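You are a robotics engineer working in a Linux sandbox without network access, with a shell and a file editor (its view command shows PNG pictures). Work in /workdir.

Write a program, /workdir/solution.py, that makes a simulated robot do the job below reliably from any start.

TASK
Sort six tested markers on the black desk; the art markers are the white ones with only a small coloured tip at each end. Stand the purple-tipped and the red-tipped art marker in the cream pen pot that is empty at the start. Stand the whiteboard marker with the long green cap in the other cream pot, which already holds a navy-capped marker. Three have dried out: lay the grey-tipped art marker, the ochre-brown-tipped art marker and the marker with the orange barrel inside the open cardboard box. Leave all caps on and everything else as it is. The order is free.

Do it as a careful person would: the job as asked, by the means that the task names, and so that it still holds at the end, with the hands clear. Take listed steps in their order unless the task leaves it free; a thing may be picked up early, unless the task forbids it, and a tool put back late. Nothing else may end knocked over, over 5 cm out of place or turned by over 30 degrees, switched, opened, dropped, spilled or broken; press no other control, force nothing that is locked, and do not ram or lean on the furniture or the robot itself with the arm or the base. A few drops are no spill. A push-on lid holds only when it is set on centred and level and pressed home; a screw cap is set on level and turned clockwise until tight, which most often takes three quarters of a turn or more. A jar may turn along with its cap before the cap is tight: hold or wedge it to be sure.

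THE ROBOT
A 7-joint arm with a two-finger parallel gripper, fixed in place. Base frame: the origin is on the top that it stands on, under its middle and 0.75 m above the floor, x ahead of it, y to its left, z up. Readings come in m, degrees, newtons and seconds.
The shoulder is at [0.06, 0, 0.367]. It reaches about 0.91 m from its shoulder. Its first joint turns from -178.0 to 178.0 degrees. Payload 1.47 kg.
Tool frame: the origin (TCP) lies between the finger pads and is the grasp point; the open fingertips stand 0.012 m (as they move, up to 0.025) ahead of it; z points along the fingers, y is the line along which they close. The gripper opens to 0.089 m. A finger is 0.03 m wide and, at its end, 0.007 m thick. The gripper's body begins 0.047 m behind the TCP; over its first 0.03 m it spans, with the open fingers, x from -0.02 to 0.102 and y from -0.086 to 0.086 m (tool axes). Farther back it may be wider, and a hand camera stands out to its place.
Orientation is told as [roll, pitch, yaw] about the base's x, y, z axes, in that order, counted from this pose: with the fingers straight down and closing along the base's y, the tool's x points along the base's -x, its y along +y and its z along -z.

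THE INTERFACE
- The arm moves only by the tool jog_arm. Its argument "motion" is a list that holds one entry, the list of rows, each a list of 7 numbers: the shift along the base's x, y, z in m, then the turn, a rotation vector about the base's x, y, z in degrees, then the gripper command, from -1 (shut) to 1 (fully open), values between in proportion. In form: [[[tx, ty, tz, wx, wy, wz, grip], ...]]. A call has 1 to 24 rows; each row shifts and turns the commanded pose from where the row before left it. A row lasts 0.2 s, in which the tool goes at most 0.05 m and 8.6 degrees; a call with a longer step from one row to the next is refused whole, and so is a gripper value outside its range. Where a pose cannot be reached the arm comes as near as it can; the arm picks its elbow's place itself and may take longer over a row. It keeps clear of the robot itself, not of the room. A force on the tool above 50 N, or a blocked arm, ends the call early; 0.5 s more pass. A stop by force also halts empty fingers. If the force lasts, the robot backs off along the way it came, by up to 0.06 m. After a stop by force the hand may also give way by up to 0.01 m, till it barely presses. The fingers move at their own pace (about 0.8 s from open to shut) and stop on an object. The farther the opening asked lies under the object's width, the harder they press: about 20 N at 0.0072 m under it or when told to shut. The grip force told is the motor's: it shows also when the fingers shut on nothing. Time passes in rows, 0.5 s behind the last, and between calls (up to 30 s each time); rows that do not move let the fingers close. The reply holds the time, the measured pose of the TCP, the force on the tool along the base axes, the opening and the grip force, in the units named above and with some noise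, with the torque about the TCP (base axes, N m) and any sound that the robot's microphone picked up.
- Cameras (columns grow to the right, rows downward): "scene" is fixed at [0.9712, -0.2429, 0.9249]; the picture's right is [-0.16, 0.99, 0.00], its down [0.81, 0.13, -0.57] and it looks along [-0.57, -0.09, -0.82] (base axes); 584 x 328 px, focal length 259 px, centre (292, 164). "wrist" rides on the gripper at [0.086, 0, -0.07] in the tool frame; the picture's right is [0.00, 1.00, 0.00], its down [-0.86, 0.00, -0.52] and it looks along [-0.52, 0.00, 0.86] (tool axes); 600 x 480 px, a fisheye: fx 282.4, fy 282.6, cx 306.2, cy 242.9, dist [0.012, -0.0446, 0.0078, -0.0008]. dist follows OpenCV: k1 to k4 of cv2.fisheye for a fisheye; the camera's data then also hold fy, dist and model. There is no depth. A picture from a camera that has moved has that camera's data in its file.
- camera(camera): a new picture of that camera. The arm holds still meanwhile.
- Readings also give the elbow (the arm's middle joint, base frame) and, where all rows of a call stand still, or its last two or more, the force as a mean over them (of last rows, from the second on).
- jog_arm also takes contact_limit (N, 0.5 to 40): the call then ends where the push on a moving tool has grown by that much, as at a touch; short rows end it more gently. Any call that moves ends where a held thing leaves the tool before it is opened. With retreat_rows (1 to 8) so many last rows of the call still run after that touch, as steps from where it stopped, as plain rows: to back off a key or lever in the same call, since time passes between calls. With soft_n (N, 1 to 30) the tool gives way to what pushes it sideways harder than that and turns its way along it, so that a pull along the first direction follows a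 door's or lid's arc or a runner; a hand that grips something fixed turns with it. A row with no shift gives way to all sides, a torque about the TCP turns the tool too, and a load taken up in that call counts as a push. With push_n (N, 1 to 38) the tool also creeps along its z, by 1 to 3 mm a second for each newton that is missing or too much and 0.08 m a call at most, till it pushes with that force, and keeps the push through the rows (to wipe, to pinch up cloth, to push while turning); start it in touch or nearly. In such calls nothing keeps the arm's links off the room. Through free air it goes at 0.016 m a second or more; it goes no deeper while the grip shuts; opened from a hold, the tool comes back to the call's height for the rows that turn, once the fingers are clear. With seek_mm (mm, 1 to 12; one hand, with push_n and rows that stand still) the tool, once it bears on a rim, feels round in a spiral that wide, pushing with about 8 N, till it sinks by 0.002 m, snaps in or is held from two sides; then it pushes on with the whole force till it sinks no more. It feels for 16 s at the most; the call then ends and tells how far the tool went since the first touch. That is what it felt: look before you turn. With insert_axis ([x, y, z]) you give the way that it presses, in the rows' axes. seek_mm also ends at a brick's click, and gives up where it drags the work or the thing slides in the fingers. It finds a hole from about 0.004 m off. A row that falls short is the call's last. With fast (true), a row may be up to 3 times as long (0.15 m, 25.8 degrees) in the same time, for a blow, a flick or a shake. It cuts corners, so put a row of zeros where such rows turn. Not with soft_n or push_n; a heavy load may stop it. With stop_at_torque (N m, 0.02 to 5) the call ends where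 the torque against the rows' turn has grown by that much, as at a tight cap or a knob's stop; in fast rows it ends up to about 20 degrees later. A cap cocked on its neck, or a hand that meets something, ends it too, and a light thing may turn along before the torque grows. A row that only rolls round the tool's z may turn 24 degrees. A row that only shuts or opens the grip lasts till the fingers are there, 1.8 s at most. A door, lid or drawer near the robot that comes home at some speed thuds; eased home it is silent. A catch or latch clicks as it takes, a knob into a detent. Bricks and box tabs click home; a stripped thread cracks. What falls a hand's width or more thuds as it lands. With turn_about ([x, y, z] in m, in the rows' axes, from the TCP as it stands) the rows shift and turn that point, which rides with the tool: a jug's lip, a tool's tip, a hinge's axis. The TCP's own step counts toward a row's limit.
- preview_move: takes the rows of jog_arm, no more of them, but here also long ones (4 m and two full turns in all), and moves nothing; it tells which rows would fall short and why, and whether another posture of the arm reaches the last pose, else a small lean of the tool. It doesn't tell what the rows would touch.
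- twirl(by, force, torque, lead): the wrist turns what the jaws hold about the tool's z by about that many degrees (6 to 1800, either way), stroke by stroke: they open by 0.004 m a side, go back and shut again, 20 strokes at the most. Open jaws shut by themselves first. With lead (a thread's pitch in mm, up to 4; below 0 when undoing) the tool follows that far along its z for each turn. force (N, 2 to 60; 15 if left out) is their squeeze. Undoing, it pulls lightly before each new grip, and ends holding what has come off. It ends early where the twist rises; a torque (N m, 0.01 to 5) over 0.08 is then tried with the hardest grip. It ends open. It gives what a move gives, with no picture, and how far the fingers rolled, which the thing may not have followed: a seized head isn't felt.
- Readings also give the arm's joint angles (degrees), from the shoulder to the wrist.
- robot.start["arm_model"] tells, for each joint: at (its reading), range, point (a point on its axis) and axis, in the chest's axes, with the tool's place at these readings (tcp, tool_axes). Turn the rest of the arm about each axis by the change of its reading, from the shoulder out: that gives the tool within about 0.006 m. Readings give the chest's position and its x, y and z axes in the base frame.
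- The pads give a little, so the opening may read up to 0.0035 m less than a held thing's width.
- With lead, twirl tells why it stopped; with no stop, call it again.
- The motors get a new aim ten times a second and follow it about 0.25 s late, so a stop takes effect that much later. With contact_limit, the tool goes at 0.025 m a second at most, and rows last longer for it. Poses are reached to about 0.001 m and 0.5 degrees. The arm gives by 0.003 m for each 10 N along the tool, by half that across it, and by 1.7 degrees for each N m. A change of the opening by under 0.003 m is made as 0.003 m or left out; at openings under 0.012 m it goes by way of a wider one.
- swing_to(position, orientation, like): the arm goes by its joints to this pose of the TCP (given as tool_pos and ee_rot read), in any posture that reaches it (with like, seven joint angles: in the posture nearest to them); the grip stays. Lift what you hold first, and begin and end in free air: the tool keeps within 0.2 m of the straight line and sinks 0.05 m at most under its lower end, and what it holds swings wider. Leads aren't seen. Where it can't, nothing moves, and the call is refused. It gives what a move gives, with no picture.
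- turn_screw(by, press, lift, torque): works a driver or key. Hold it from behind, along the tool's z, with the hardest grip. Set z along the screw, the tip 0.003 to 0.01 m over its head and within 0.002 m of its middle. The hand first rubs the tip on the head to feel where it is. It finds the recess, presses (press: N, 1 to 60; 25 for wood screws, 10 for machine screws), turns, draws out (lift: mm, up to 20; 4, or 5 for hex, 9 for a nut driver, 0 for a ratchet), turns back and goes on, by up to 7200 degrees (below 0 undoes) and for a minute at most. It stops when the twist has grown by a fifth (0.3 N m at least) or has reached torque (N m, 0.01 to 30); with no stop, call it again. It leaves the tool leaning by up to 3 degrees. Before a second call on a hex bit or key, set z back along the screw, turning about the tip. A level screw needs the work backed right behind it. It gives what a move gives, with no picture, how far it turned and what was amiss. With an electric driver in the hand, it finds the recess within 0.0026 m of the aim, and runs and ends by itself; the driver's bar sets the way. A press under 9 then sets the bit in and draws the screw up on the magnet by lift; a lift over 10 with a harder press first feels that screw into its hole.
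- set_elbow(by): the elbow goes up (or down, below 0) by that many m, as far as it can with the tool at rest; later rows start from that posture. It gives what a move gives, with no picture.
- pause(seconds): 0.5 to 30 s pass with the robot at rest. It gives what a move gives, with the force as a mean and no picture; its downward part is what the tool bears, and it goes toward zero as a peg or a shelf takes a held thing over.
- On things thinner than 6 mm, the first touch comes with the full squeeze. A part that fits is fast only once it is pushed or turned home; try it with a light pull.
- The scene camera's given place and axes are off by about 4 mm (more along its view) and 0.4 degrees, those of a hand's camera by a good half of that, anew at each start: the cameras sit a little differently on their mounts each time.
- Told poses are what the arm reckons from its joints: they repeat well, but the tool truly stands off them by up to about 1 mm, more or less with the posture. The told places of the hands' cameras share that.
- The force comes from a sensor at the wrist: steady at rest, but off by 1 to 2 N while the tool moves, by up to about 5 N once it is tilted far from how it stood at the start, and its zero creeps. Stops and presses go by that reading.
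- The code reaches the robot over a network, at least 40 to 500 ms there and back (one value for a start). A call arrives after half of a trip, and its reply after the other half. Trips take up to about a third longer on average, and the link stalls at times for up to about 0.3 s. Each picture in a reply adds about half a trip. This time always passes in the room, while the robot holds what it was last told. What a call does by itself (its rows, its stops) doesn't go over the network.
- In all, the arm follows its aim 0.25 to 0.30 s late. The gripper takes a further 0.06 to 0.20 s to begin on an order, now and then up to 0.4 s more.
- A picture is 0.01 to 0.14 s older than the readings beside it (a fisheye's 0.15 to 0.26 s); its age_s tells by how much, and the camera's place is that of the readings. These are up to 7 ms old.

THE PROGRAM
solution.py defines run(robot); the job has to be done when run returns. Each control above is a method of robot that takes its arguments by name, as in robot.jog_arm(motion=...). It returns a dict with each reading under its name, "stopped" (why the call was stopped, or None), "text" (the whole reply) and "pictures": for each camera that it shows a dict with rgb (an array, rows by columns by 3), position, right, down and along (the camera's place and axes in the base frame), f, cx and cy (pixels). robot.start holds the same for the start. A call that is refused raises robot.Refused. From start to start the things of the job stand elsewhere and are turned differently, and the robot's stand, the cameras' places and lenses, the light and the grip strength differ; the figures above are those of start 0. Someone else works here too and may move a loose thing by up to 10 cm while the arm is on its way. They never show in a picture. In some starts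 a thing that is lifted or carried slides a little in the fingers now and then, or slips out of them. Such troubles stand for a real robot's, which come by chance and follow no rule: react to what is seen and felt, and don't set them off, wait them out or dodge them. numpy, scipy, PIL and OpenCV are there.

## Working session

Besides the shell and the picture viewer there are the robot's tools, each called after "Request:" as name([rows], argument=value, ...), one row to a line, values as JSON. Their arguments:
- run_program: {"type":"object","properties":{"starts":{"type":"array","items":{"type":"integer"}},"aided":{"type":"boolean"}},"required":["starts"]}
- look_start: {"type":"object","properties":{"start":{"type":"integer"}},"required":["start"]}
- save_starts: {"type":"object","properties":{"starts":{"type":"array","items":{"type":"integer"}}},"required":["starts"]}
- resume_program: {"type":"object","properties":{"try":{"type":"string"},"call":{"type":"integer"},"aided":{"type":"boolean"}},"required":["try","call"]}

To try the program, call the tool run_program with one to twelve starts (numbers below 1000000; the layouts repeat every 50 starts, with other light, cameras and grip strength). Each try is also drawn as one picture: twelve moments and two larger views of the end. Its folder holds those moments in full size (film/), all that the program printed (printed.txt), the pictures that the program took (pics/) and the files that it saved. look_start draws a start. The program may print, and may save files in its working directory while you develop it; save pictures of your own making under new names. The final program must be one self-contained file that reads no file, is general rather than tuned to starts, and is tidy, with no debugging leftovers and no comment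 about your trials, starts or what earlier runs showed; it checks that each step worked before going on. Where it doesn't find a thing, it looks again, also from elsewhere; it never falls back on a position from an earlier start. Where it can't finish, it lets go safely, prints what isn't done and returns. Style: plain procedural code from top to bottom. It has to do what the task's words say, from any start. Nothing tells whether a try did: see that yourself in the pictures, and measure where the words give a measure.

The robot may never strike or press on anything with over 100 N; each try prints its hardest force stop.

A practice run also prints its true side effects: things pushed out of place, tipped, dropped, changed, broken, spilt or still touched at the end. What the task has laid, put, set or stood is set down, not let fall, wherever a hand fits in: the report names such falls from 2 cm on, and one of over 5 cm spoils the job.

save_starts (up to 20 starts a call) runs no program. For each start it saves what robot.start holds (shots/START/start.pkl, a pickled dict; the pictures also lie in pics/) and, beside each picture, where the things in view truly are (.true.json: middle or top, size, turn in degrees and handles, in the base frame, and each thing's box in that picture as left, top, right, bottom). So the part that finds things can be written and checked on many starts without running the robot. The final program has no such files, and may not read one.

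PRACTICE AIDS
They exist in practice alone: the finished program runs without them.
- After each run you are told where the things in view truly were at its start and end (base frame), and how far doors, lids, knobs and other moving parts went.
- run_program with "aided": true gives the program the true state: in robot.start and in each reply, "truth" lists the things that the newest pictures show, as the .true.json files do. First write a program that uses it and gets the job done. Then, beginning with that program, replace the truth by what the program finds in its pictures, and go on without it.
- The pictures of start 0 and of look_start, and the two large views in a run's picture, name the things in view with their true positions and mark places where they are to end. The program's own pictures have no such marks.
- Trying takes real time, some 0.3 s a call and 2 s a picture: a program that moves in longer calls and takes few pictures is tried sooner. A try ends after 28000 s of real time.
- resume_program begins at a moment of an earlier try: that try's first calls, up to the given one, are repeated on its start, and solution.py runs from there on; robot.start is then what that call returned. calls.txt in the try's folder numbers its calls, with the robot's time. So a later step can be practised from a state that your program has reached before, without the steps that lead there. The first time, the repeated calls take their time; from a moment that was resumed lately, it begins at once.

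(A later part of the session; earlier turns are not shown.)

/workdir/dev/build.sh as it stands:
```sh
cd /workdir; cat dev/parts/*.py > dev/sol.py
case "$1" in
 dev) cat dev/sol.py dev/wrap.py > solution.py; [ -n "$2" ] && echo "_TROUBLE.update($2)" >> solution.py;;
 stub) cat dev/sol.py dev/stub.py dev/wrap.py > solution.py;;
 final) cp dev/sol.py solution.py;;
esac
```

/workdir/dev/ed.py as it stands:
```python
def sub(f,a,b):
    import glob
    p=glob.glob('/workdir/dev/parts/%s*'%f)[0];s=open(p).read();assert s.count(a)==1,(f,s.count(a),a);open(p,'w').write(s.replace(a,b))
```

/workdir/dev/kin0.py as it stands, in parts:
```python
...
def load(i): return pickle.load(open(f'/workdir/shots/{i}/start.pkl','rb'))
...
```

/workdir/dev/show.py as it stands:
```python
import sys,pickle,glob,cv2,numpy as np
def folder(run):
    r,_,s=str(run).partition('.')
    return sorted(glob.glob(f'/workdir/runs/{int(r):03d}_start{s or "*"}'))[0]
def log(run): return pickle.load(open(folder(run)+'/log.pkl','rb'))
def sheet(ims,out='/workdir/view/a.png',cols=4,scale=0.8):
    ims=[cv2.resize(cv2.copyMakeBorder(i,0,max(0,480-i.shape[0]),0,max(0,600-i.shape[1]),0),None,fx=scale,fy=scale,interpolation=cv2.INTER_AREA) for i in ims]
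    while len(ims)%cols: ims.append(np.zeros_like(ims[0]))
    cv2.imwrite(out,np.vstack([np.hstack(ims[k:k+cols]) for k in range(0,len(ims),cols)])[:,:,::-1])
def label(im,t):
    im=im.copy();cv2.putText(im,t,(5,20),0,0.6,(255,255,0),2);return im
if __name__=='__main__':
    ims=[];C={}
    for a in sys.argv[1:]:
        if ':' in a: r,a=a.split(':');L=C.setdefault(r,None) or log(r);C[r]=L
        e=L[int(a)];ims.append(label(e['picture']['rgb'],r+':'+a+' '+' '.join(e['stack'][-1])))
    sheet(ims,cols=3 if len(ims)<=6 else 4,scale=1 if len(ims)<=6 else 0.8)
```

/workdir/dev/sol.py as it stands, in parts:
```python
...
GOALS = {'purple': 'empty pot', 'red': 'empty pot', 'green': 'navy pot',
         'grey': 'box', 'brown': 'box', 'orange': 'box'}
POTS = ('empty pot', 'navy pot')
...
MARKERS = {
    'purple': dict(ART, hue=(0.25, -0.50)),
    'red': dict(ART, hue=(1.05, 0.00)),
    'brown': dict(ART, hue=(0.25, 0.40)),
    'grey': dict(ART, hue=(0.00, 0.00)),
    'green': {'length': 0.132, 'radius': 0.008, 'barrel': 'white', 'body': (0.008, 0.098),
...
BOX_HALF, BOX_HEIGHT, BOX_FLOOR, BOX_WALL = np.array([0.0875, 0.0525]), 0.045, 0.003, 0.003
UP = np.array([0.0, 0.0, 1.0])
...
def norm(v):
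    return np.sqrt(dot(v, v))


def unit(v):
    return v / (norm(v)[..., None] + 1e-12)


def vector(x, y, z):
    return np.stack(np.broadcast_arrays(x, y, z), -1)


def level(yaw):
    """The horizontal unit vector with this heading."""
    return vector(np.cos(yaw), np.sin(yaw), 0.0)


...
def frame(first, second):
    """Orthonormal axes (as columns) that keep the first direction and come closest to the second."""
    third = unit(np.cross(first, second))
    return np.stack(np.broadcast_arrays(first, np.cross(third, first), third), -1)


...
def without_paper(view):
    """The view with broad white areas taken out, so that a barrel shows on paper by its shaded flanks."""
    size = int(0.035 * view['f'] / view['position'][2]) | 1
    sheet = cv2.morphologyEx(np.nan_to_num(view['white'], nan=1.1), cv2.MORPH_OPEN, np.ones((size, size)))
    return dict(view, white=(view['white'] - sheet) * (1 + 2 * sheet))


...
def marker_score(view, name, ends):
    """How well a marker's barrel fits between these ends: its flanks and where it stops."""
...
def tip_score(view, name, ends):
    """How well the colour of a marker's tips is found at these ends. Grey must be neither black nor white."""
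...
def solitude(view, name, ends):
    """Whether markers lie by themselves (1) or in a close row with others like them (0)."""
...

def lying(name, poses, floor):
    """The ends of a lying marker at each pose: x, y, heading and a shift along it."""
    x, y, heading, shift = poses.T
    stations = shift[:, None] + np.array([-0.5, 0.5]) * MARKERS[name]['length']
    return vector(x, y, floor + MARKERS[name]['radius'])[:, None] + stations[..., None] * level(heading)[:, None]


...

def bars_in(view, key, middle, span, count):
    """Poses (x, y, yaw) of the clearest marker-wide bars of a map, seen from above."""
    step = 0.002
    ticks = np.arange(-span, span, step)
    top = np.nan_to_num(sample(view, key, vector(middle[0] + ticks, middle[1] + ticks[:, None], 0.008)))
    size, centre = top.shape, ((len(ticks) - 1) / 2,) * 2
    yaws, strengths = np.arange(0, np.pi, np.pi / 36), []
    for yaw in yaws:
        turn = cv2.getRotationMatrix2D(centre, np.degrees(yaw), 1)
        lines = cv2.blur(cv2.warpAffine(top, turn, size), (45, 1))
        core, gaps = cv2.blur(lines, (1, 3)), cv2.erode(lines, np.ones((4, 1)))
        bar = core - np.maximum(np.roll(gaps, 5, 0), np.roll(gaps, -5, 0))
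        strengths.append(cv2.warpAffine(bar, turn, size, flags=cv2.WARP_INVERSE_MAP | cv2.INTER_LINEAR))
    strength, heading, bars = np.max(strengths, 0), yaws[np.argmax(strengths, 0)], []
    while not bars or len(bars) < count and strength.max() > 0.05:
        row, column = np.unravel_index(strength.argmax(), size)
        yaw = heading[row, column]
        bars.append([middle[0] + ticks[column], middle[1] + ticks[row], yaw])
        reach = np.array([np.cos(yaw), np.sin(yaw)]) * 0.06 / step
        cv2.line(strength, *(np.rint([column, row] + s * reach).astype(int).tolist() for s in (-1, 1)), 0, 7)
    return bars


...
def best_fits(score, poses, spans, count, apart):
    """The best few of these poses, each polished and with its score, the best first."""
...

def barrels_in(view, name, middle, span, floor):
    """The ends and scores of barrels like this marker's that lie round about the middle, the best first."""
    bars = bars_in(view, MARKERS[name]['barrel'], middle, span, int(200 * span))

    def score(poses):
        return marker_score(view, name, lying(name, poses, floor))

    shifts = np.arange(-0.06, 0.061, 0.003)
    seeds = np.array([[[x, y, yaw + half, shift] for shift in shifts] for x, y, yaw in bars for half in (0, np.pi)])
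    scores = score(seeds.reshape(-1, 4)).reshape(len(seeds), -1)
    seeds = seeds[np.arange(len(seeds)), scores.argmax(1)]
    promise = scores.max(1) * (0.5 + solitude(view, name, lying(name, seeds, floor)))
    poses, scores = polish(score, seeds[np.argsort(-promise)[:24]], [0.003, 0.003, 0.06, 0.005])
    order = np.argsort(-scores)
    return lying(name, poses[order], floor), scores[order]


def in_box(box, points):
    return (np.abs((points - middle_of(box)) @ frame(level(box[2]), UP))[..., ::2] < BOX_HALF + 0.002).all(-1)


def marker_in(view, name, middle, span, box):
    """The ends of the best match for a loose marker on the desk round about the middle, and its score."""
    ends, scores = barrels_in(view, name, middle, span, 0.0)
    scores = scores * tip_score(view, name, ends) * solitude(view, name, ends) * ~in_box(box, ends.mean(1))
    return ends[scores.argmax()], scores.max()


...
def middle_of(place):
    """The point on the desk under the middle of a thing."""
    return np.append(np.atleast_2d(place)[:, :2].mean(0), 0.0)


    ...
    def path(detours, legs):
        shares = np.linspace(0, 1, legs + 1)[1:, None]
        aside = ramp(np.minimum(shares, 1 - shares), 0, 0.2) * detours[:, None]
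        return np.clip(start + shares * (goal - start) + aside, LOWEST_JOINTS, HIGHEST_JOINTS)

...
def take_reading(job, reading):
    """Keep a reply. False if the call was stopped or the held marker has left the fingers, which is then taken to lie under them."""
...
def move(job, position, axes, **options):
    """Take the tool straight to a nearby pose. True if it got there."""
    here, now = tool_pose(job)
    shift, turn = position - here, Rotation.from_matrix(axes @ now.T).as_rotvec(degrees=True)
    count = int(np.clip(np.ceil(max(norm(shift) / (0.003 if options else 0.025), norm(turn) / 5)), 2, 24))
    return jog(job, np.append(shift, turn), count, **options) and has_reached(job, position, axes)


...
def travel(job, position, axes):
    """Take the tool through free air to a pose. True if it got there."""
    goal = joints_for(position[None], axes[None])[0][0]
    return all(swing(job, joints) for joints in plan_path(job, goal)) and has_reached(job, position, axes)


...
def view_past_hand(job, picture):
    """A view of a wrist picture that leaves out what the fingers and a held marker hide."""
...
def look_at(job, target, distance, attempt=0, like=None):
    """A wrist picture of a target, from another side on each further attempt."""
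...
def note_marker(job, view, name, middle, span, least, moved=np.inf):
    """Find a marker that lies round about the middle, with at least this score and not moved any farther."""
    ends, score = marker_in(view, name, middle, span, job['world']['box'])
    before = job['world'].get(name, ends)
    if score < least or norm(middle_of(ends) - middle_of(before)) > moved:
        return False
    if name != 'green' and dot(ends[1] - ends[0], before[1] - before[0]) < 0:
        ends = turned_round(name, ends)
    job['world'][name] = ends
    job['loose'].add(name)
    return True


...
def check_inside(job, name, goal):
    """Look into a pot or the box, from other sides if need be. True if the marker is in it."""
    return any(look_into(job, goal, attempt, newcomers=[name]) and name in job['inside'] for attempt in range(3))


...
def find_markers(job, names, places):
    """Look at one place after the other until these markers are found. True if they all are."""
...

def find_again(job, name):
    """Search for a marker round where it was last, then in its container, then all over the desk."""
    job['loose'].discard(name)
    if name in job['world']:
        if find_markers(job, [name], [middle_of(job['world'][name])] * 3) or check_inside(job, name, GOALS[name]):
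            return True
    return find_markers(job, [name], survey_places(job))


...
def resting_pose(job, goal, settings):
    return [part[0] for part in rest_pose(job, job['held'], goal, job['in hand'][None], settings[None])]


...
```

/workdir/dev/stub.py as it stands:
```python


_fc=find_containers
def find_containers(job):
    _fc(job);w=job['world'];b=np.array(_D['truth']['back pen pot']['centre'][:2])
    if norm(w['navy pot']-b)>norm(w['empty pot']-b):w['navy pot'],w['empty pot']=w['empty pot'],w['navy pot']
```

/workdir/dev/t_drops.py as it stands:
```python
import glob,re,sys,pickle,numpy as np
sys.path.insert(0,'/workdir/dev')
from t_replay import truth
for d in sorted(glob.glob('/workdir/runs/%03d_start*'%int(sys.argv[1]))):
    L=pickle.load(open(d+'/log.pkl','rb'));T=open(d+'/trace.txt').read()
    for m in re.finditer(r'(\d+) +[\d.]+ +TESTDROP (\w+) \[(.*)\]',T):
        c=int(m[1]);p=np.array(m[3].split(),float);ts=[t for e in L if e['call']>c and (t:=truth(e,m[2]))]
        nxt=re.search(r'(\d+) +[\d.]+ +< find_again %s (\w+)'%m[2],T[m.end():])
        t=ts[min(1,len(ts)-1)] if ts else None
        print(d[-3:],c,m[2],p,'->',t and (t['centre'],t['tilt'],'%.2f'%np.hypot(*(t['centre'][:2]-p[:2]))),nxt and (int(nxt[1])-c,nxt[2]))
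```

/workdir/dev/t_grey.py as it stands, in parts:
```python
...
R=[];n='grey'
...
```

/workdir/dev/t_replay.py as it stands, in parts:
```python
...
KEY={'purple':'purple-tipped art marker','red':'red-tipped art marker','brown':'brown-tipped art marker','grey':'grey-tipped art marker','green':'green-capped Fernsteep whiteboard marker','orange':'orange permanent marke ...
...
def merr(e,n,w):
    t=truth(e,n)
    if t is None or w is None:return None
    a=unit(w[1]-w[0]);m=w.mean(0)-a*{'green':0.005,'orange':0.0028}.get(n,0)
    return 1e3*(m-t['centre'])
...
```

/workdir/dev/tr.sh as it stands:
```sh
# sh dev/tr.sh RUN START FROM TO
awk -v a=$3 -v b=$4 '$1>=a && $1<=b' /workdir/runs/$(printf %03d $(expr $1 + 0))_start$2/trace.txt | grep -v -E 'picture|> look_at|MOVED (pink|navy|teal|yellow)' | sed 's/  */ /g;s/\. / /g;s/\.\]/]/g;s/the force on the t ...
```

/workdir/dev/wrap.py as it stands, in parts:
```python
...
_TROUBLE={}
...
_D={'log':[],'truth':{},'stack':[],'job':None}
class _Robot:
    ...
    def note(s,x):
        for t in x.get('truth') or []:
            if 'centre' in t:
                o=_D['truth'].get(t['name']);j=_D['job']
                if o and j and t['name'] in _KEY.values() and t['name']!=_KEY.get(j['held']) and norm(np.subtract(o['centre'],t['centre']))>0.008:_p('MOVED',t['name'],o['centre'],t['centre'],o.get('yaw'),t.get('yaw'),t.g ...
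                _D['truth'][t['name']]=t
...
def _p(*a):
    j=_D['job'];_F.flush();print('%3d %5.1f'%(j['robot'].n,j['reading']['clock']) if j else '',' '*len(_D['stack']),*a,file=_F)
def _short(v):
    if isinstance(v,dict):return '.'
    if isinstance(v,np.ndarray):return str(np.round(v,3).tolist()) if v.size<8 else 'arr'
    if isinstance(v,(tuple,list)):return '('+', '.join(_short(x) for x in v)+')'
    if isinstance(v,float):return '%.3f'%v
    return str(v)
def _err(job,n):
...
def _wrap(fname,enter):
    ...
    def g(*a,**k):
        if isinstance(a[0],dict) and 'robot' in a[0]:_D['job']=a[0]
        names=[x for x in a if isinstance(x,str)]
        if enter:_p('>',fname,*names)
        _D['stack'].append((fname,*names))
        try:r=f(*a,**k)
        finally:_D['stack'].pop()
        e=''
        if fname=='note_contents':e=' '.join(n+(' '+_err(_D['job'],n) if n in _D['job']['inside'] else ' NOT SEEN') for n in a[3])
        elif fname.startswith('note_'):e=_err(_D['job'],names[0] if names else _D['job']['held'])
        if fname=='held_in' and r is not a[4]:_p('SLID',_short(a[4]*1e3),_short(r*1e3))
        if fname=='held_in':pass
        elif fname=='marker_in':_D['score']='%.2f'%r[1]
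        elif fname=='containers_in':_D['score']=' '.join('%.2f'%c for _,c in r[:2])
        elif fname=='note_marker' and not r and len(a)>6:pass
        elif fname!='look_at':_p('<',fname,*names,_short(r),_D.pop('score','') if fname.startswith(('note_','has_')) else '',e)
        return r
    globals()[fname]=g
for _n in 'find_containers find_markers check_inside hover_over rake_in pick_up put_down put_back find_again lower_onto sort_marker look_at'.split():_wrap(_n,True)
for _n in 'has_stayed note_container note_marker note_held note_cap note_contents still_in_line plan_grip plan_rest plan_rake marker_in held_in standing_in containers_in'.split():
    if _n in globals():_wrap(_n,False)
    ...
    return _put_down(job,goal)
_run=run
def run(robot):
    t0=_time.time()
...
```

```bash
cd /workdir; grep -n "> find_again" runs/015_start*/trace.txt | sed 's/  */ /g;s/runs.015_//;s/.trace.txt//' | tr '\n' ';'; echo; sh dev/tr.sh 15 153 170 260 | grep -v "swing\|jog" | grep -B12 -A3 "> find_again grey" | head -40
```

```text
start150:257:134 258.5 > find_again green;start150:303:158 301.1 > find_again brown;start150:413:218 419.3 > find_again grey;start151:317:166 348.1 > find_again brown;start152:176: 92 158.1 > find_again red;start152:281:144 255.5 > find_again green;start152:468:240 411.1 > find_again brown;start152:582:299 528.2 > find_again grey;start153:260:137 243.4 > find_again green;start153:347:180 319.4 > find_again brown;start155:292:153 297.1 > find_again brown;start161:269:145 310.0 > find_again grey;start163:237:124 223.0 > find_again green;start163:258:133 240.6 > find_again green;start163:352:181 333.7 > find_again red;start163:432:222 416.4 > find_again green;start163:450:228 426.4 > find_again green;start163:468:234 439.8 > find_again green;start163:486:240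 453.5 > find_again green;start163:504:246 466.7 > find_again green;start177:388:209 385.4 > find_again grey;start177:470:264 443.0 > find_again grey;start177:554:321 505.9 > find_again grey;
```

```bash
cd /workdir; ls runs/015_start153 runs/015_start153/film | head -40; head -c 600 runs/015_start153/calls.txt; grep -ril "fall\|fell" runs/015_start153 --include=*.txt --include=*.json | head
```

```text
runs/015_start153:
calls.txt
film
film.png
log.pkl
pics
printed.txt
solution.py
trace.txt

runs/015_start153/film:
00_0s.png
01_18s.png
02_41s.png
03_71s.png
04_95s.png
05_124s.png
06_155s.png
07_194s.png
08_241s.png
09_319s.png
10_394s.png
11_477s.png
1 1.1 s pause
2 1.1 s camera
3 2.2 s pause
4 2.3 s camera
5 4.5 s swing_to
6 5.9 s swing_to
7 6.9 s pause
8 7.0 s camera
9 8.9 s swing_to
10 10.6 s swing_to
11 12.2 s swing_to
12 13.3 s pause
13 13.4 s camera
14 14.8 s swing_to
15 15.8 s pause
16 15.9 s camera
17 17.7 s swing_to
18 19.2 s swing_to
19 20.3 s pause
20 20.4 s camera
21 22.5 s swing_to
22 23.9 s swing_to
23 24.9 s pause
24 25.0 s camera
25 29.3 s jog_arm
26 31.6 s swing_to
27 33.9 s swing_to
28 34.9 s pause
29 35.0 s camera
30 40.8 s jog_arm
31 44.4 s jog_arm
32 45.4 s jog_arm
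33 46.6 s jog_arm
34 48.2 s jog_arm
35 51.6 s swing_to
```

```bash
cd /workdir; cat > dev/t_moves.py <<'E'
"""where things were found during a run against where the layout has them at the start"""
import sys;sys.path.insert(0,'/workdir/dev')
from t_replay import *
import json,glob,os
for d in sorted(glob.glob('/workdir/runs/0*_start*')):
    r,s=os.path.basename(d).split('_start')
    if int(r) not in map(int,sys.argv[1:]) or not os.path.exists(d+'/log.pkl'):continue
    T={}
    for f in glob.glob(f'/workdir/shots/{int(s)%50}/**/*.true.json',recursive=True):
        J=json.load(open(f));J=J if isinstance(J,list) else J['things']
        T.update({t['name']:t.get('centre',t.get('top')) for t in J if t['name'] in KEY.values() and ('centre' in t or t['name'] not in T)})
    L=show.log(f'{r}.{s}');out={}
    for e in L:
        j=e['job']
        if not j['loose'] and not j['picked at']:continue
        for n in [*j['loose'],*POTS,'box']:
            if T.get(KEY[n]) is None:continue
            off=norm(middle_of(j['world'][n])[:2]-T[KEY[n]][:2])
            if off>(0.025 if n=='orange' else 0.014) and n not in out:out[n]='%s %.0fmm@%d'%(n,1e3*off,e['call'])
    rk={x[1] for e in L for x in e['stack'] if x[0]=='rake_in'}
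    print(r,s,[v for k,v in out.items() if k not in rk],end=' | ')
E
python dev/t_moves.py 9 10 11 12 13 14 15
```

```text
Traceback (most recent call last):
  File "/workdir/dev/t_moves.py", line 15, in <module>
    if not j['loose'] and not j['picked at']:continue
           ~^^^^^^^^^
KeyError: 'loose'
```

```bash
cd /workdir; python dev/t_moves.py 11 12 13 14 15
```

```text
011 50 ['box 21mm@164'] | 011 51 [] | 011 53 [] | 011 54 [] | 011 55 [] | 011 57 [] | 011 63 [] | 011 64 [] | 011 74 [] | 011 75 ['box 20mm@52'] | 011 86 [] | 011 88 ['orange 109mm@87'] | 012 100 [] | 012 101 ['grey 576mm@188'] | 012 102 [] | 012 108 [] | 012 110 [] | 012 111 [] | 012 112 [] | 012 116 [] | 012 127 [] | 012 139 [] | 014 107 ['grey 587mm@199'] | 014 109 [] | 014 115 [] | 014 118 [] | 014 119 [] | 014 120 [] | 014 121 [] | 014 122 [] | 014 123 [] | 014 125 [] | 014 126 [] | 014 128 [] | 015 150 ['brown 26mm@167'] | 015 151 [] | 015 152 ['green 163mm@185'] | 015 153 [] | 015 155 ['brown 25mm@161'] | 015 161 ['grey 534mm@26'] | 015 163 ['green 536mm@142', 'red 210mm@192'] | 015 177 [] | 
```

```bash
cd /workdir; python dev/t_drops.py 15
```

```text
150 134 green [ 0.8 -0.3  0.3] -> ([0.755, -0.253, 0.063], 21, '0.01') (14, 'True')
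150 158 brown [ 0.6 -0.5  0.2] -> ([0.556, -0.496, 0.007], 90, '0.01') (4, 'True')
150 218 grey [ 0.5 -0.5  0.2] -> ([0.506, -0.478, 0.007], 90, '0.02') (4, 'True')
151 166 brown [ 0.3 -0.   0.1] -> ([0.299, -0.027, 0.011], 90, '0.01') (13, 'True')
152 92 red [ 0.6 -0.1  0.2] -> ([0.676, -0.057, 0.007], 90, '0.04') (4, 'True')
152 142 green [0.8 0.3 0.2] -> ([0.695, 0.24, 0.008], 91, '0.09') (38, 'True')
152 238 brown [0.7 0.1 0.2] -> ([0.607, 0.071, 0.007], 90, '0.05') (6, 'True')
152 297 grey [0.6 0.1 0.2] -> ([0.628, 0.062, 0.007], 90, '0.02') (7, 'True')
153 137 green [0.8 0.4 0.3] -> ([0.81, 0.368, 0.068], 150, '0.03') (14, 'True')
153 178 brown [0.3 0.1 0.2] -> ([0.314, 0.147, 0.007], 90, '0.09') (6, 'True')
155 153 brown [0.7 0.1 0.2] -> ([0.712, 0.055, 0.008], 90, '0.02') (4, 'True')
163 122 green [ 0.3 -0.1  0.3] -> ([0.215, -0.225, 0.008], 90, '0.15') (6, 'True')
163 179 red [0.3 0.2 0.3] -> ([0.258, 0.355, 0.007], 90, '0.16') (6, 'True')
177 209 grey [0.4 0.2 0.3] -> ([0.589, 0.045, -0.743], 90, '0.28') (55, 'False')
```

```bash
cd /workdir; python - <<'E'
import sys; sys.path.insert(0,'dev')
from ed import sub
sub('1', '''def lying(name, poses, floor):
    """The ends of a lying marker at each pose: x, y, heading and a shift along it."""
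    x, y, heading, shift = poses.T
    stations = shift[:, None] + np.array([-0.5, 0.5]) * MARKERS[name]['length']
    return vector(x, y, floor + MARKERS[name]['radius'])[:, None] + stations[..., None] * level(heading)[:, None]
''', '''def lying(name, poses, floors):
    """The ends of a marker at each pose (x, y, heading and a shift along it), resting at these two heights."""
    x, y, heading, shift = poses.T
    stations = shift[:, None] + np.array([-0.5, 0.5]) * np.sqrt(MARKERS[name]['length'] ** 2 - np.ptp(floors) ** 2)
    return vector(x[:, None], y[:, None], floors + MARKERS[name]['radius']) + stations[..., None] * level(heading)[:, None]
''')
sub('1', "def bars_in(view, key, middle, span, count):", "def bars_in(view, key, middle, span, floor, count):")
sub('1', "middle[1] + ticks[:, None], 0.008)))", "middle[1] + ticks[:, None], floor + 0.008)))")
sub('2', "def barrels_in(view, name, middle, span, floor):", "def barrels_in(view, name, middle, span, floors):")
sub('2', "middle, span, int(200 * span))", "middle, span, np.mean(floors), int(200 * span))")
sub('2', "return marker_score(view, name, lying(name, poses, floor))", "return marker_score(view, name, lying(name, poses, floors))")
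sub('2', "lying(name, seeds, floor)", "lying(name, seeds, floors)")
sub('2', "lying(name, poses[order], floor)", "lying(name, poses[order], floors)")
sub('2', '''def marker_in(view, name, middle, span, box):
    """The ends of the best match for a loose marker on the desk round about the middle, and its score."""
    ends, scores = barrels_in(view, name, middle, span, 0.0)
    scores = scores * tip_score(view, name, ends) * solitude(view, name, ends) * ~in_box(box, ends.mean(1))
    return ends[scores.argmax()], scores.max()
''', '''def marker_in(view, name, middle, span, floors, box):
    """The ends of the best match for a loose marker round about the middle, and its score."""
    ends, scores = barrels_in(view, name, middle, span, floors)
    scores = scores * tip_score(view, name, ends) * solitude(view, name, ends) * ~in_box(box, ends).all(1)
    return ends[scores.argmax()], scores.max()


def propped_in(views, name, middle):
    """The ends of a marker that may rest on a rim or on another marker, fitted to views from several sides, and its score."""
    eye = views[0]['position']

    def ends_for(trials):
        apparent = lying(name, trials[:, :4], 0.0)
        ends = apparent + (eye - apparent) * np.abs(trials[:, 4:, None]) / eye[2]
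        return ends.mean(1, keepdims=True) + unit(ends - ends[:, ::-1]) * MARKERS[name]['length'] / 2

    def score(trials):
        ends = ends_for(trials)
        return np.mean([marker_score(view, name, ends) * tip_score(view, name, ends) for view in views], 0)

    rest = np.mgrid[0:4:np.pi, -0.05:0.051:0.005, 0:0.071:0.01, 0:0.071:0.01].reshape(4, -1).T
    bars = bars_in(views[0], MARKERS[name]['barrel'], middle, 0.18, 0.0, 12)
    trials = np.vstack([np.c_[np.full((len(rest), 2), (x, y)), rest + [yaw, 0, 0, 0]] for x, y, yaw in bars])
    best, value = best_fits(score, trials, [0.003, 0.003, 0.06, 0.005, 0.008, 0.008], 3, 0.01)[0]
    return ends_for(best[None])[0], value
''')
sub('2', '''    return (np.abs((points - middle_of(box)) @ frame(level(box[2]), UP))[..., ::2] < BOX_HALF + 0.002).all(-1)
''', '''    local = (points - middle_of(box)) @ frame(level(box[2]), UP)
    return (np.abs(local) < [BOX_HALF[0] + 0.002, BOX_HEIGHT, BOX_HALF[1] + 0.002]).all(-1)
''')
sub('6', '''    ends, score = marker_in(view, name, middle, span, job['world']['box'])
''', '''    floors = job['world'][name][:, 2] - MARKERS[name]['radius'] if name in job['loose'] else 0.0
    ends, score = marker_in(view, name, middle, span, floors, job['world']['box'])
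''')
sub('6', '''def find_again(job, name):
    """Search for a marker round where it was last, then in its container, then all over the desk."""
    job['loose'].discard(name)
    if name in job['world']:
        if find_markers(job, [name], [middle_of(job['world'][name])] * 3) or check_inside(job, name, GOALS[name]):
            return True
''', '''def find_propped(job, name, place):
    """Look at a place from several sides for a marker that does not lie flat. True if it is found."""
    views = [without_paper(view_past_hand(job, look_at(job, place, 0.3, attempt))) for attempt in range(4)]
    ends, score = propped_in(views, name, place)
    if score < 0.5 or in_box(job['world']['box'], ends).all():
        return False
    job['world'][name] = ends
    job['loose'].add(name)
    return True


def find_again(job, name):
    """Search for a marker round where it was last, then in its container, then all over the desk."""
    job['loose'].discard(name)
    if name in job['world']:
        place = middle_of(job['world'][name])
        if find_markers(job, [name], [place] * 2) or check_inside(job, name, GOALS[name]) or find_propped(job, name, place):
            return True
''')
s=open('dev/wrap.py').read()
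s=s.replace("_run=run\n","""_lower_onto=lower_onto
def lower_onto(job,goal,settings):
    n=job['held'];R=job['robot']
    if _TROUBLE.get('rim') and goal=='box' and n not in R.moved:
        R.moved.add(n);position,axes,rise=resting_pose(job,goal,settings);travel(job,position+rise,axes)
        yaw=job['world']['box'][2];d=R.rng.uniform(-0.05,0.05)*level(yaw)+R.rng.uniform(-0.03,0.03)*level(yaw+1.57)
        move(job,position+0.075*UP+d,Rotation.from_rotvec(R.rng.uniform(-1,1)*UP).as_matrix()@axes)
        R.r.jog_arm(motion=[[[0,0,0,0,0,0,g] for g in(-0.3,-0.3,-0.3)]]);x=R.r.jog_arm(motion=[[[0,0,0.02,0,0,0,-0.3]]*3]);R.note(x);take_reading(job,x);_p('TESTRIM',n);return False
    return _lower_onto(job,goal,settings)
_run=run
""").replace("'find_containers find_markers","'find_propped find_containers find_markers").replace("'has_stayed note","'propped_in has_stayed note")
s=s.replace("        if fname=='held_in':pass\n","        if fname=='find_propped':e=_err(_D['job'],names[0])\n        if fname=='held_in':pass\n").replace("if isinstance(v,(tuple,list)):return","if isinstance(v,list) and v and isinstance(v[0],dict):return '..'\n    if isinstance(v,(tuple,list)):return")
open('dev/wrap.py','w').write(s)
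E
sh dev/build.sh dev "rim=1"; python - <<'E'
import sys,time;sys.path.insert(0,'/workdir/dev')
from t_replay import *
L=[e for e in show.log('15.152') if e['call'] in(148,151,154)]
V=[without_paper(view_past_hand(e['job'],e['picture'])) for e in L]
t=time.time();w,s=propped_in(V,'green',np.array([0.78,0.27,0]));print(w*1e3,s,merr(L[0],'green',w),time.time()-t)
w,s=marker_in(V[0],'green',np.array([0.78,0.27,0]),0.3,np.array([0.0,0.001]),L[0]['job']['world']['box']);print(w*1e3,s)
E
```

```text
[[640.5 215.2   8.2]
 [760.6 269.9  11.7]] 0.8392576418853995 [1.  0.5 1.9] 0.899014949798584
[[639.5 214.6   8. ]
 [759.6 269.4   9. ]] 0.8793544491005347
```

Request:
run_program(starts=[200,205,213], aided=true)

```text
start 200: the program ran to its end; ended at 625 s after 366 calls; force stops 0; side effects: none; picture: runs/017_start200/film.png
truly, at the start (base frame, m): purple-tipped art marker middle [0.431, -0.332, 0.007], turned -45.0 degrees; front pen pot middle [0.707, -0.436, 0.057], turned 76.0 degrees; green-capped Fernsteep whiteboard marker middle [0.504, -0.387, 0.008], turned -45.0 degrees; back pen pot middle [0.767, -0.233, 0.057], turned -25.0 degrees; brown-tipped art marker middle [0.53, -0.488, 0.007], turned -45.0 degrees; cardboard box top [0.207, -0.161, 0.003], turned 41.0 degrees; orange permanent marker middle [0.384, -0.267, 0.008], turned -45.0 degrees; grey-tipped art marker middle [0.58, -0.537, 0.007], turned -45.0 degrees; red-tipped art marker middle [0.375, -0.46, 0.007], turned 45.0 degrees; chisel end cap middle [0.533, 0.033, 0.007], turned 139.0 degrees; chisel end cap middle [0.521, 0.044, 0.007], turned 139.0 degrees; chisel end cap middle [0.556, 0.011, 0.007], turned 138.0 degrees; chisel end cap middle [0.568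, -0.001, 0.007], turned 137.0 degrees; paper sheet middle [0.514, -0.12, 0.001], its own corners [[0.334, -0.089, 0.0], [0.545, -0.299, 0.002], [0.693, -0.15, 0.002], [0.482, 0.059, 0.001]], 100% lying open; spare paper sheet middle [0.513, -0.124, 0.0], its own corners [[0.334, -0.09, 0.0], [0.541, -0.304, 0.0], [0.692, -0.158, 0.0], [0.485, 0.056, 0.0]], 100% lying open; chisel end cap middle [0.579, -0.012, 0.007], turned 137.0 degrees
truly, at the end (base frame, m): purple-tipped art marker middle [0.712, -0.441, 0.079], turned -117.0 degrees; front pen pot middle [0.707, -0.436, 0.057], turned 76.0 degrees; green-capped Fernsteep whiteboard marker middle [0.768, -0.215, 0.065], turned -35.0 degrees; back pen pot middle [0.767, -0.233, 0.057], turned -25.0 degrees; brown-tipped art marker middle [0.197, -0.216, 0.036], turned 108.0 degrees; cardboard box top [0.208, -0.163, 0.003], turned 40.0 degrees; orange permanent marker middle [0.185, -0.129, 0.012], turned -51.0 degrees; grey-tipped art marker middle [0.196, -0.156, 0.011], turned -47.0 degrees; red-tipped art marker middle [0.693, -0.423, 0.079], turned -135.0 degrees; fine end cap middle [0.166, -0.263, 0.058], turned 108.0 degrees; chisel end cap middle [0.228, -0.169, 0.015], turned -72.0 degrees; cardboard box middle [0.208, -0.163, 0.023], turned 40.0 degrees; chisel end cap middle [0.24, -0.115, 0.011], turned 133.0 degrees; fine end cap middle [0.152, -0.197, 0.011], turned -47.0 degrees; marker cap middle [0.138, -0.167, 0.012], turned -51.0 degrees; spare paper sheet middle [0.513, -0.124, 0.0], its own corners [[0.334, -0.09, 0.0], [0.541, -0.304, 0.0], [0.692, -0.158, 0.0], [0.485, 0.056, 0.0]], 100% lying open
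Not done: the brown marker was not seen in the box.
cpu 104 real 767

start 205: the program ran to its end; ended at 430 s after 219 calls; force stops 0; side effects: none; picture: runs/017_start205/film.png
truly, at the start (base frame, m): purple-tipped art marker middle [0.54, 0.07, 0.007], turned 0.0 degrees; front pen pot middle [0.781, 0.21, 0.057], turned 140.0 degrees; green-capped Fernsteep whiteboard marker middle [0.63, 0.082, 0.008], turned 0.0 degrees; back pen pot middle [0.707, 0.378, 0.057], turned 20.0 degrees; brown-tipped art marker middle [0.72, 0.03, 0.007], turned 0.0 degrees; cardboard box top [0.319, 0.026, 0.003], turned 75.0 degrees; orange permanent marker middle [0.46, 0.082, 0.008], turned 0.0 degrees; grey-tipped art marker middle [0.79, 0.03, 0.007], turned 0.0 degrees; red-tipped art marker middle [0.59, -0.06, 0.007], turned 90.0 degrees; chisel end cap middle [0.54, 0.01, 0.007], turned 180.0 degrees; fine end cap middle [0.53, -0.06, 0.007], turned 90.0 degrees; fine end cap middle [0.54, 0.13, 0.007], turned 0.0 degrees; marker cap middle [0.46, 0.143, 0.008], turned 0.0 degrees; marker cap middle [0.63, 0.136, 0.008], turned 0.0 degrees; chisel end cap middle [0.65, -0.06, 0.007], turned -90.0 degrees; cardboard box middle [0.319, 0.026, 0.023], turned 75.0 degrees
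truly, at the end (base frame, m): purple-tipped art marker middle [0.789, 0.216, 0.079], turned -77.0 degrees; front pen pot middle [0.781, 0.21, 0.057], turned 140.0 degrees; green-capped Fernsteep whiteboard marker middle [0.695, 0.392, 0.065], turned 7.0 degrees; back pen pot middle [0.707, 0.378, 0.057], turned 20.0 degrees; brown-tipped art marker middle [0.323, 0.029, 0.011], turned -164.0 degrees; cardboard box top [0.319, 0.026, 0.003], turned 75.0 degrees; orange permanent marker middle [0.299, 0.019, 0.012], turned 7.0 degrees; grey-tipped art marker middle [0.356, 0.019, 0.02], turned 158.0 degrees; red-tipped art marker middle [0.757, 0.203, 0.079], turned -77.0 degrees; chisel end cap middle [0.375, 0.076, 0.013], turned -22.0 degrees; cardboard box middle [0.319, 0.026, 0.023], turned 75.0 degrees; fine end cap middle [0.307, 0.087, 0.011], turned -164.0 degrees; fine end cap middle [0.337, -0.037, 0.027], turned 158.0 degrees; chisel end cap middle [0.339, -0.029, 0.011], turned 16.0 degrees; marker cap middle [0.305, -0.041, 0.012], turned 32.0 degrees; spare paper sheet middle [0.45, 0.275, 0.0], its own corners [[0.3, 0.173, 0.0], [0.597, 0.168, 0.0], [0.601, 0.378, 0.0], [0.304, 0.383, 0.0]], 100% lying open
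cpu 57 real 536

start 213: the program ran to its end; ended at 811 s after 515 calls; force stops 0; side effects: permanent orange on the floor; permanent orange/cap on the floor; picture: runs/017_start213/film.png
truly, at the start (base frame, m): purple-tipped art marker middle [0.51, 0.28, 0.007], turned 180.0 degrees; front pen pot middle [0.292, 0.13, 0.057], turned -151.0 degrees; green-capped Fernsteep whiteboard marker middle [0.42, 0.268, 0.008], turned -180.0 degrees; back pen pot middle [0.343, -0.028, 0.057], turned -160.0 degrees; brown-tipped art marker middle [0.33, 0.32, 0.007], turned 180.0 degrees; cardboard box top [0.791, 0.349, 0.003], turned 137.0 degrees; orange permanent marker middle [0.59, 0.268, 0.008], turned 180.0 degrees; grey-tipped art marker middle [0.26, 0.32, 0.007], turned 180.0 degrees; red-tipped art marker middle [0.46, 0.41, 0.007], turned -90.0 degrees; chisel end cap middle [0.26, 0.38, 0.007], turned 0.0 degrees; chisel end cap middle [0.33, 0.38, 0.007], turned 0.0 degrees
truly, at the end (base frame, m): front pen pot middle [0.292, 0.13, 0.057], turned -151.0 degrees; back pen pot middle [0.342, -0.027, 0.057], turned -160.0 degrees; brown-tipped art marker middle [0.809, 0.351, 0.032], turned -169.0 degrees; cardboard box top [0.791, 0.349, 0.003], turned 137.0 degrees; orange permanent marker middle [0.912, 0.426, -0.742], turned 21.0 degrees; grey-tipped art marker middle [0.778, 0.386, 0.034], turned -150.0 degrees; red-tipped art marker middle [0.285, 0.141, 0.073], turned 69.0 degrees; fine end cap middle [0.726, 0.408, 0.053], turned -150.0 degrees; chisel end cap middle [0.795, 0.406, 0.05], turned 11.0 degrees; cardboard box middle [0.791, 0.349, 0.023], turned 137.0 degrees; fine end cap middle [0.824, 0.295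, 0.014], turned -169.0 degrees; chisel end cap middle [0.831, 0.364, 0.014], turned 30.0 degrees; spare paper sheet middle [0.6, 0.075, 0.0], its own corners [[0.75, 0.177, 0.0], [0.453, 0.182, 0.0], [0.449, -0.028, 0.0], [0.746, -0.033, 0.0]], 100% lying open; paper sheet middle [0.602, 0.072, 0.001], its own corners [[0.75, 0.177, 0.0], [0.453, 0.176, 0.002], [0.454, -0.033, 0.002], [0.751, -0.033, 0.001]], 100% lying open
Not done: the brown marker was not seen in the box.
Not done: the orange marker was not seen in the box.
cpu 140 real 994
```

```bash
cd /workdir; for s in 200 205 213; do echo == $s; grep -E "TEST|STOP|NOT SEEN|< (hover_over.*False|pick_up|find_again|find_propped|check_inside .* box|plan_grip .* box)|note_marker (orange|grey|brown) False" runs/017_start$s/trace.txt | grep -v "purple\|green\|red \|contact\|touch" | sed 's/  */ /g' | cut -c1-120 | head -60; done
```

```text
== 200
 22 23.6 < note_marker grey False 0.53 
 25 27.4 < plan_grip orange box (1, [0.202, 0.072], 2.405) 
 32 45.4 jog [ 0.371 -0.279 0.027] [ -61. 32. 16. 137. 15. 13. -107.] w 0.0324 F [-0.3 -0.2 0.2] STOP stopped in row 15:
 35 53.3 < pick_up orange True 
 42 71.7 TESTRIM orange
 46 75.7 < note_marker orange False 0.46 ERR mm [ -2.6 -1.2 -45. ] yaw 36.8 tilt 90/90
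 49 79.1 < note_marker orange False 0.46 ERR mm [ -2.6 -1.2 -45. ] yaw 36.8 tilt 90/90
 52 82.8 < note_contents box None orange NOT SEEN
 55 85.6 < note_contents box None orange NOT SEEN
 58 88.5 < note_contents box None orange NOT SEEN
 58 88.5 < check_inside orange box False 
 70 99.3 < find_propped orange True ERR mm [-1.7 -1. 2.8] yaw -0.4 tilt 91/90
 70 99.3 < find_again orange True 
 70 99.3 < plan_grip orange box (-1, [0.559, 0.063], 2.899) 
 80 122.0 < pick_up orange True 
 91 135.7 jog [ 0.202 -0.139 0.035] [-46. 22. 16. 157. -55. 40. 162.] w 0.0156 F [0.1 0.1 1.2] STOP stopped in row 23: t
 97 147.0 < check_inside orange box True 
104 161.5 jog [ 0.469 -0.294 0.028] [ -6. 51. -19. 102. -27. 50. 137.] w 0.0324 F [-0.2 0.4 0.8] STOP stopped in row 14:
138 228.6 jog [ 0.333 -0.415 0.027] [-66. 56. 1. 138. -17. -60. -6.] w 0.0315 F [-0.3 0.3 0.6] STOP stopped in row 15: t
170 290.8 jog [ 0.545 -0.346 0.028] [ -8. 67. -21. 73. -21. 63. 128.] w 0.0315 F [-0.4 0.3 0.6] STOP stopped in row 15: 
192 333.2 < plan_grip brown box (1, [0.286, 0.074], 3.026) 
200 350.7 jog [ 0.532 -0.485 0.028] [ -53. 68. 5. 61. 15. 53. -105.] w 0.0320 F [0.2 0.3 0.6] STOP stopped in row 15: th
203 358.8 < pick_up brown True 
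210 377.2 TESTRIM brown
214 381.8 < find_again brown True 
214 381.8 < plan_grip brown box (1, [-0.02, 0.054], 22.676) 
217 387.5 < find_again brown True 
217 387.5 < plan_grip grey box (1, [0.064, 0.081], 201.571) 
233 420.9 < plan_grip grey box (1, [0.167, 0.085], 3.920) 
243 443.3 < pick_up grey True 
250 457.3 TESTRIM grey
254 462.0 < note_marker grey False 0.38 ERR mm [ 9. -6. -25.7] yaw 27.6 tilt 90/108
257 464.8 < find_again grey True 
257 464.8 < plan_grip grey box (1, [-0.244, 0.105], 57.019) 
260 470.5 < note_marker grey False 0.38 ERR mm [-11.5 4.1 -25.7] yaw 21.9 tilt 90/108
263 473.3 < note_marker grey False 0.53 ERR mm [-11.5 4.1 -25.7] yaw 21.9 tilt 90/108
266 476.2 < note_contents box None orange ERR mm [ 5.3 -4.7 -1. ] yaw -0.1 tilt 90/90 grey NOT SEEN
269 479.0 < note_contents box None orange ERR mm [ 0.3 2. -1. ] yaw -1.9 tilt 90/90 grey NOT SEEN
272 481.9 < note_contents box None orange ERR mm [ 0.3 3. -1. ] yaw -2.6 tilt 90/90 grey NOT SEEN
272 481.9 < check_inside grey box False 
285 494.0 < find_propped grey True ERR mm [-2.2 -0.7 0.7] yaw 29.3 tilt 110/108
285 494.0 < find_again grey True 
285 494.0 < plan_grip grey box (1, [0.536, 0.066], 4.421) 
295 517.2 < pick_up grey True 
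309 539.3 jog [ 0.193 -0.167 0.035] [ -33. 26. -31. 154. 59. 46. -159.] w 0.0147 F [ 0.4 -0.2 0.7] STOP stopped in row 2
319 554.5 < check_inside grey box True 
319 554.5 < plan_grip brown box (1, [-0.067, 0.057], 97.450) 
323 561.6 < find_again brown True 
323 561.6 < plan_grip brown box (-1, [0.001, 0.094], 12.257) 
329 573.7 < hover_over brown False 
329 573.7 < pick_up brown False 
333 579.0 < find_again brown True 
333 579.0 < plan_grip brown box (1, [0.003, 0.06], 13.147) 
339 592.4 < note_marker brown False 0.30 ERR mm [ -3.8 -2.4 -28.7] yaw 38.3 tilt 90/69
339 592.4 < hover_over brown False 
339 592.4 < pick_up brown False 
343 596.7 < find_again brown True 
343 596.7 < plan_grip brown box (1, [-0.004, 0.057], 11.767) 
347 604.2 < note_marker brown False 0.33 ERR mm [ -1.8 -0.3 -28.7] yaw 38.8 tilt 90/69
347 604.2 < hover_over brown False 
== 205
 21 26.6 < note_marker grey False 0.64 
 25 33.8 < plan_grip orange box (-1, [0.135, 0.071], 1.573) 
 32 52.0 jog [0.459 0.083 0.027] [ 7. 30. 5. 139. 28. 11. -108.] w 0.0315 F [0. 0.3 0.3] STOP stopped in row 15: the for
 35 60.2 < pick_up orange True 
 42 79.5 TESTRIM orange
 46 84.5 < note_marker orange False 0.24 ERR mm [12.8 -1.7 -4. ] yaw -10.0 tilt 90/90
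 49 88.5 < note_marker orange False 0.26 ERR mm [12.8 -1.7 -4. ] yaw -10.0 tilt 90/90
 52 92.4 < check_inside orange box True 
 52 92.4 < find_again orange True 
 58 106.9 jog [0.547 0.126 0.03 ] [ 40. 51. -14. 100. -29. 54. 141.] w 0.0324 F [-0.4 0.6 0. ] STOP stopped in row 15: t
 74 138.9 jog [0.768 0.208 0.136] [ 23. 54. -13. 96. -20. -22. -153.] w 0.0147 F [0.3 0.1 0.9] STOP stopped in row 24: t
 88 173.1 jog [ 0.531 -0.058 0.03 ] [-17. 49. 4. 143. -8. -51. -8.] w 0.0321 F [-0.1 0.2 0.4] STOP stopped in row 15: th
117 237.5 jog [0.636 0.146 0.029] [ 41. 75. -22. 60. -21. 75. 130.] w 0.0324 F [-0.9 0.4 0.9] STOP stopped in row 14: th
140 282.6 < plan_grip brown box (1, [0.193, 0.069], 5.177) 
150 302.5 jog [0.727 0.034 0.029] [ 11. 66. -8. 66. -5. 50. 101.] w 0.0324 F [ 0.2 0.2 -0.2] STOP stopped in row 15: the
153 311.5 < pick_up brown True 
159 326.8 TESTRIM brown
163 331.4 < note_marker brown False 0.31 ERR mm [40.9 -7.6 -3.7] yaw -16.5 tilt 90/90
166 334.6 < note_marker brown False 0.36 ERR mm [40.9 -7.6 -3.7] yaw -16.5 tilt 90/90
169 338.2 < check_inside brown box True 
169 338.2 < find_again brown True 
169 338.2 < plan_grip grey box (-1, [0.083, 0.068], 155.872) 
186 374.5 < plan_grip grey box (-1, [0.117, 0.076], 3.481) 
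193 390.3 jog [0.732 0.031 0.028] [ -1. 65. 3. 66. 5. 49. -93.] w 0.0315 F [0. 0. 0.3] STOP stopped in row 15: the force
196 398.5 < pick_up grey True 
203 416.8 TESTRIM grey
207 421.3 < note_marker grey False 0.22 ERR mm [-21. -7.8 -12.7] yaw 21.8 tilt 90/83
210 425.3 < note_marker grey False 0.17 ERR mm [-21. -7.8 -12.7] yaw 21.8 tilt 90/83
213 429.3 < check_inside grey box True 
213 429.3 < find_again grey True 
== 213
 22 26.6 < note_marker grey False 0.56 
 25 31.0 < plan_grip orange box (1, [0.294, 0.061], 3.986) 
 33 52.1 jog [0.59 0.296 0.027] [ 37. 60. -5. 77. -11. 55. 133.] w 0.0315 F [-0.3 0. 0.7] STOP stopped in row 15: the fo
 36 60.8 < pick_up orange True 
 41 75.4 TESTRIM orange
 45 79.6 < note_marker orange False 0.18 ERR mm [-92.9 -40.3 750. ] yaw -22.4 tilt 90/90
 48 83.4 < note_marker orange False 0.11 ERR mm [-92.9 -40.3 750. ] yaw -22.4 tilt 90/90
 51 87.1 < note_contents box None orange NOT SEEN
 54 90.4 < note_contents box None orange NOT SEEN
 57 93.4 < note_contents box None orange NOT SEEN
 57 93.4 < check_inside orange box False 
 70 108.1 < find_propped orange False ERR mm [-92.9 -40.3 750. ] yaw -22.4 tilt 90/90
 74 114.0 < note_marker orange False 0.12 ERR mm [-92.9 -40.3 750. ] yaw -22.4 tilt 90/90
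 77 117.9 < note_marker orange False 0.00 ERR mm [-92.9 -40.3 750. ] yaw -22.4 tilt 90/90
 80 121.8 < note_marker orange False 0.09 ERR mm [-92.9 -40.3 750. ] yaw -22.4 tilt 90/90
 83 126.5 < note_marker orange False 0.00 ERR mm [-92.9 -40.3 750. ] yaw -22.4 tilt 90/90
 87 133.2 < note_marker orange False 0.12 ERR mm [-92.9 -40.3 750. ] yaw -22.4 tilt 90/90
 91 139.3 < note_marker orange False 0.02 ERR mm [-92.9 -40.3 750. ] yaw -22.4 tilt 90/90
 94 144.2 < note_marker orange False 0.00 ERR mm [-92.9 -40.3 750. ] yaw -22.4 tilt 90/90
 97 148.2 < note_marker orange False 0.01 ERR mm [-92.9 -40.3 750. ] yaw -22.4 tilt 90/90
100 152.6 < note_marker orange False 0.08 ERR mm [-92.9 -40.3 750. ] yaw -22.4 tilt 90/90
103 156.5 < note_marker orange False 0.00 ERR mm [-92.9 -40.3 750. ] yaw -22.4 tilt 90/90
103 156.5 < find_again orange False 
103 156.5 < plan_grip grey box (-1, [0.24, 0.069], 4.430) 
110 175.2 jog [0.257 0.313 0.027] [ 19. 38. 44. 146. 67. -19. -103.] w 0.0324 F [0.1 0.2 0.2] STOP stopped in row 16: th
113 183.7 < pick_up grey True 
120 201.1 TESTRIM grey
124 205.3 < note_marker grey False 0.65 ERR mm [-15.6 -57.3 -26.7] yaw -30.3 tilt 90/71
127 209.0 < find_again grey True 
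127 209.0 < plan_grip brown box (-1, [0.22, 0.073], 4.389) 
135 227.2 jog [0.329 0.32 0.027] [ 57. 33. -4. 128. -10. 29. 153.] w 0.0320 F [0.1 1. 0.4] STOP stopped in row 15: the f
138 235.5 < pick_up brown True 
145 252.3 TESTRIM brown
149 256.7 < find_again brown True 
157 275.9 jog [0.417 0.209 0.029] [ -4. 35. 24. 135. 85. 21. -158.] w 0.0315 F [ 0.1 -0.4 0.6] STOP stopped in row 15: t
188 343.5 jog [0.509 0.334 0.028] [ 51. 68. -6. 63. -20. 79. 146.] w 0.0324 F [0. 0.5 0.5] STOP stopped in row 15: the f
245 462.0 < plan_grip grey box (1, [0.8, 0.045], 280.028) 
249 470.8 < note_marker grey False 0.31 ERR mm [-27.3 23.4 -26.7] yaw 30.4 tilt 90/71
252 474.2 < note_marker grey False 0.55 ERR mm [-27.3 23.4 -26.7] yaw 30.4 tilt 90/71
255 477.5 < note_contents box None grey NOT SEEN
258 480.6 < note_contents box None grey NOT SEEN
261 483.7 < note_contents box None grey NOT SEEN
261 483.7 < check_inside grey box False 
273 498.7 < find_propped grey True ERR mm [-4.6 1.5 1.2] yaw 35.5 tilt 112/71
273 498.7 < find_again grey True 
273 498.7 < plan_grip brown box (1, [0.603, 0.098], 579.350) 
276 507.4 < find_again brown True 
279 510.7 < note_marker orange False 0.06 ERR mm [-92.9 -40.3 750. ] yaw -22.4 tilt 90/90
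282 514.1 < note_marker orange False 0.03 ERR mm [-92.9 -40.3 750. ] yaw -22.4 tilt 90/90
285 517.5 < note_contents box None orange NOT SEEN
288 520.6 < note_contents box None orange NOT SEEN
291 523.7 < note_contents box None orange NOT SEEN
291 523.7 < check_inside orange box False 
304 538.0 < find_propped orange False ERR mm [-92.9 -40.3 750. ] yaw -22.4 tilt 90/90
308 544.4 < note_marker orange False 0.12 ERR mm [-92.9 -40.3 750. ] yaw -22.4 tilt 90/90
311 547.9 < note_marker orange False 0.01 ERR mm [-92.9 -40.3 750. ] yaw -22.4 tilt 90/90
314 551.4 < note_marker orange False 0.08 ERR mm [-92.9 -40.3 750. ] yaw -22.4 tilt 90/90
317 555.9 < note_marker orange False 0.01 ERR mm [-92.9 -40.3 750. ] yaw -22.4 tilt 90/90
321 560.8 < note_marker orange False 0.14 ERR mm [-92.9 -40.3 750. ] yaw -22.4 tilt 90/90
325 566.7 < note_marker orange False 0.00 ERR mm [-92.9 -40.3 750. ] yaw -22.4 tilt 90/90
```

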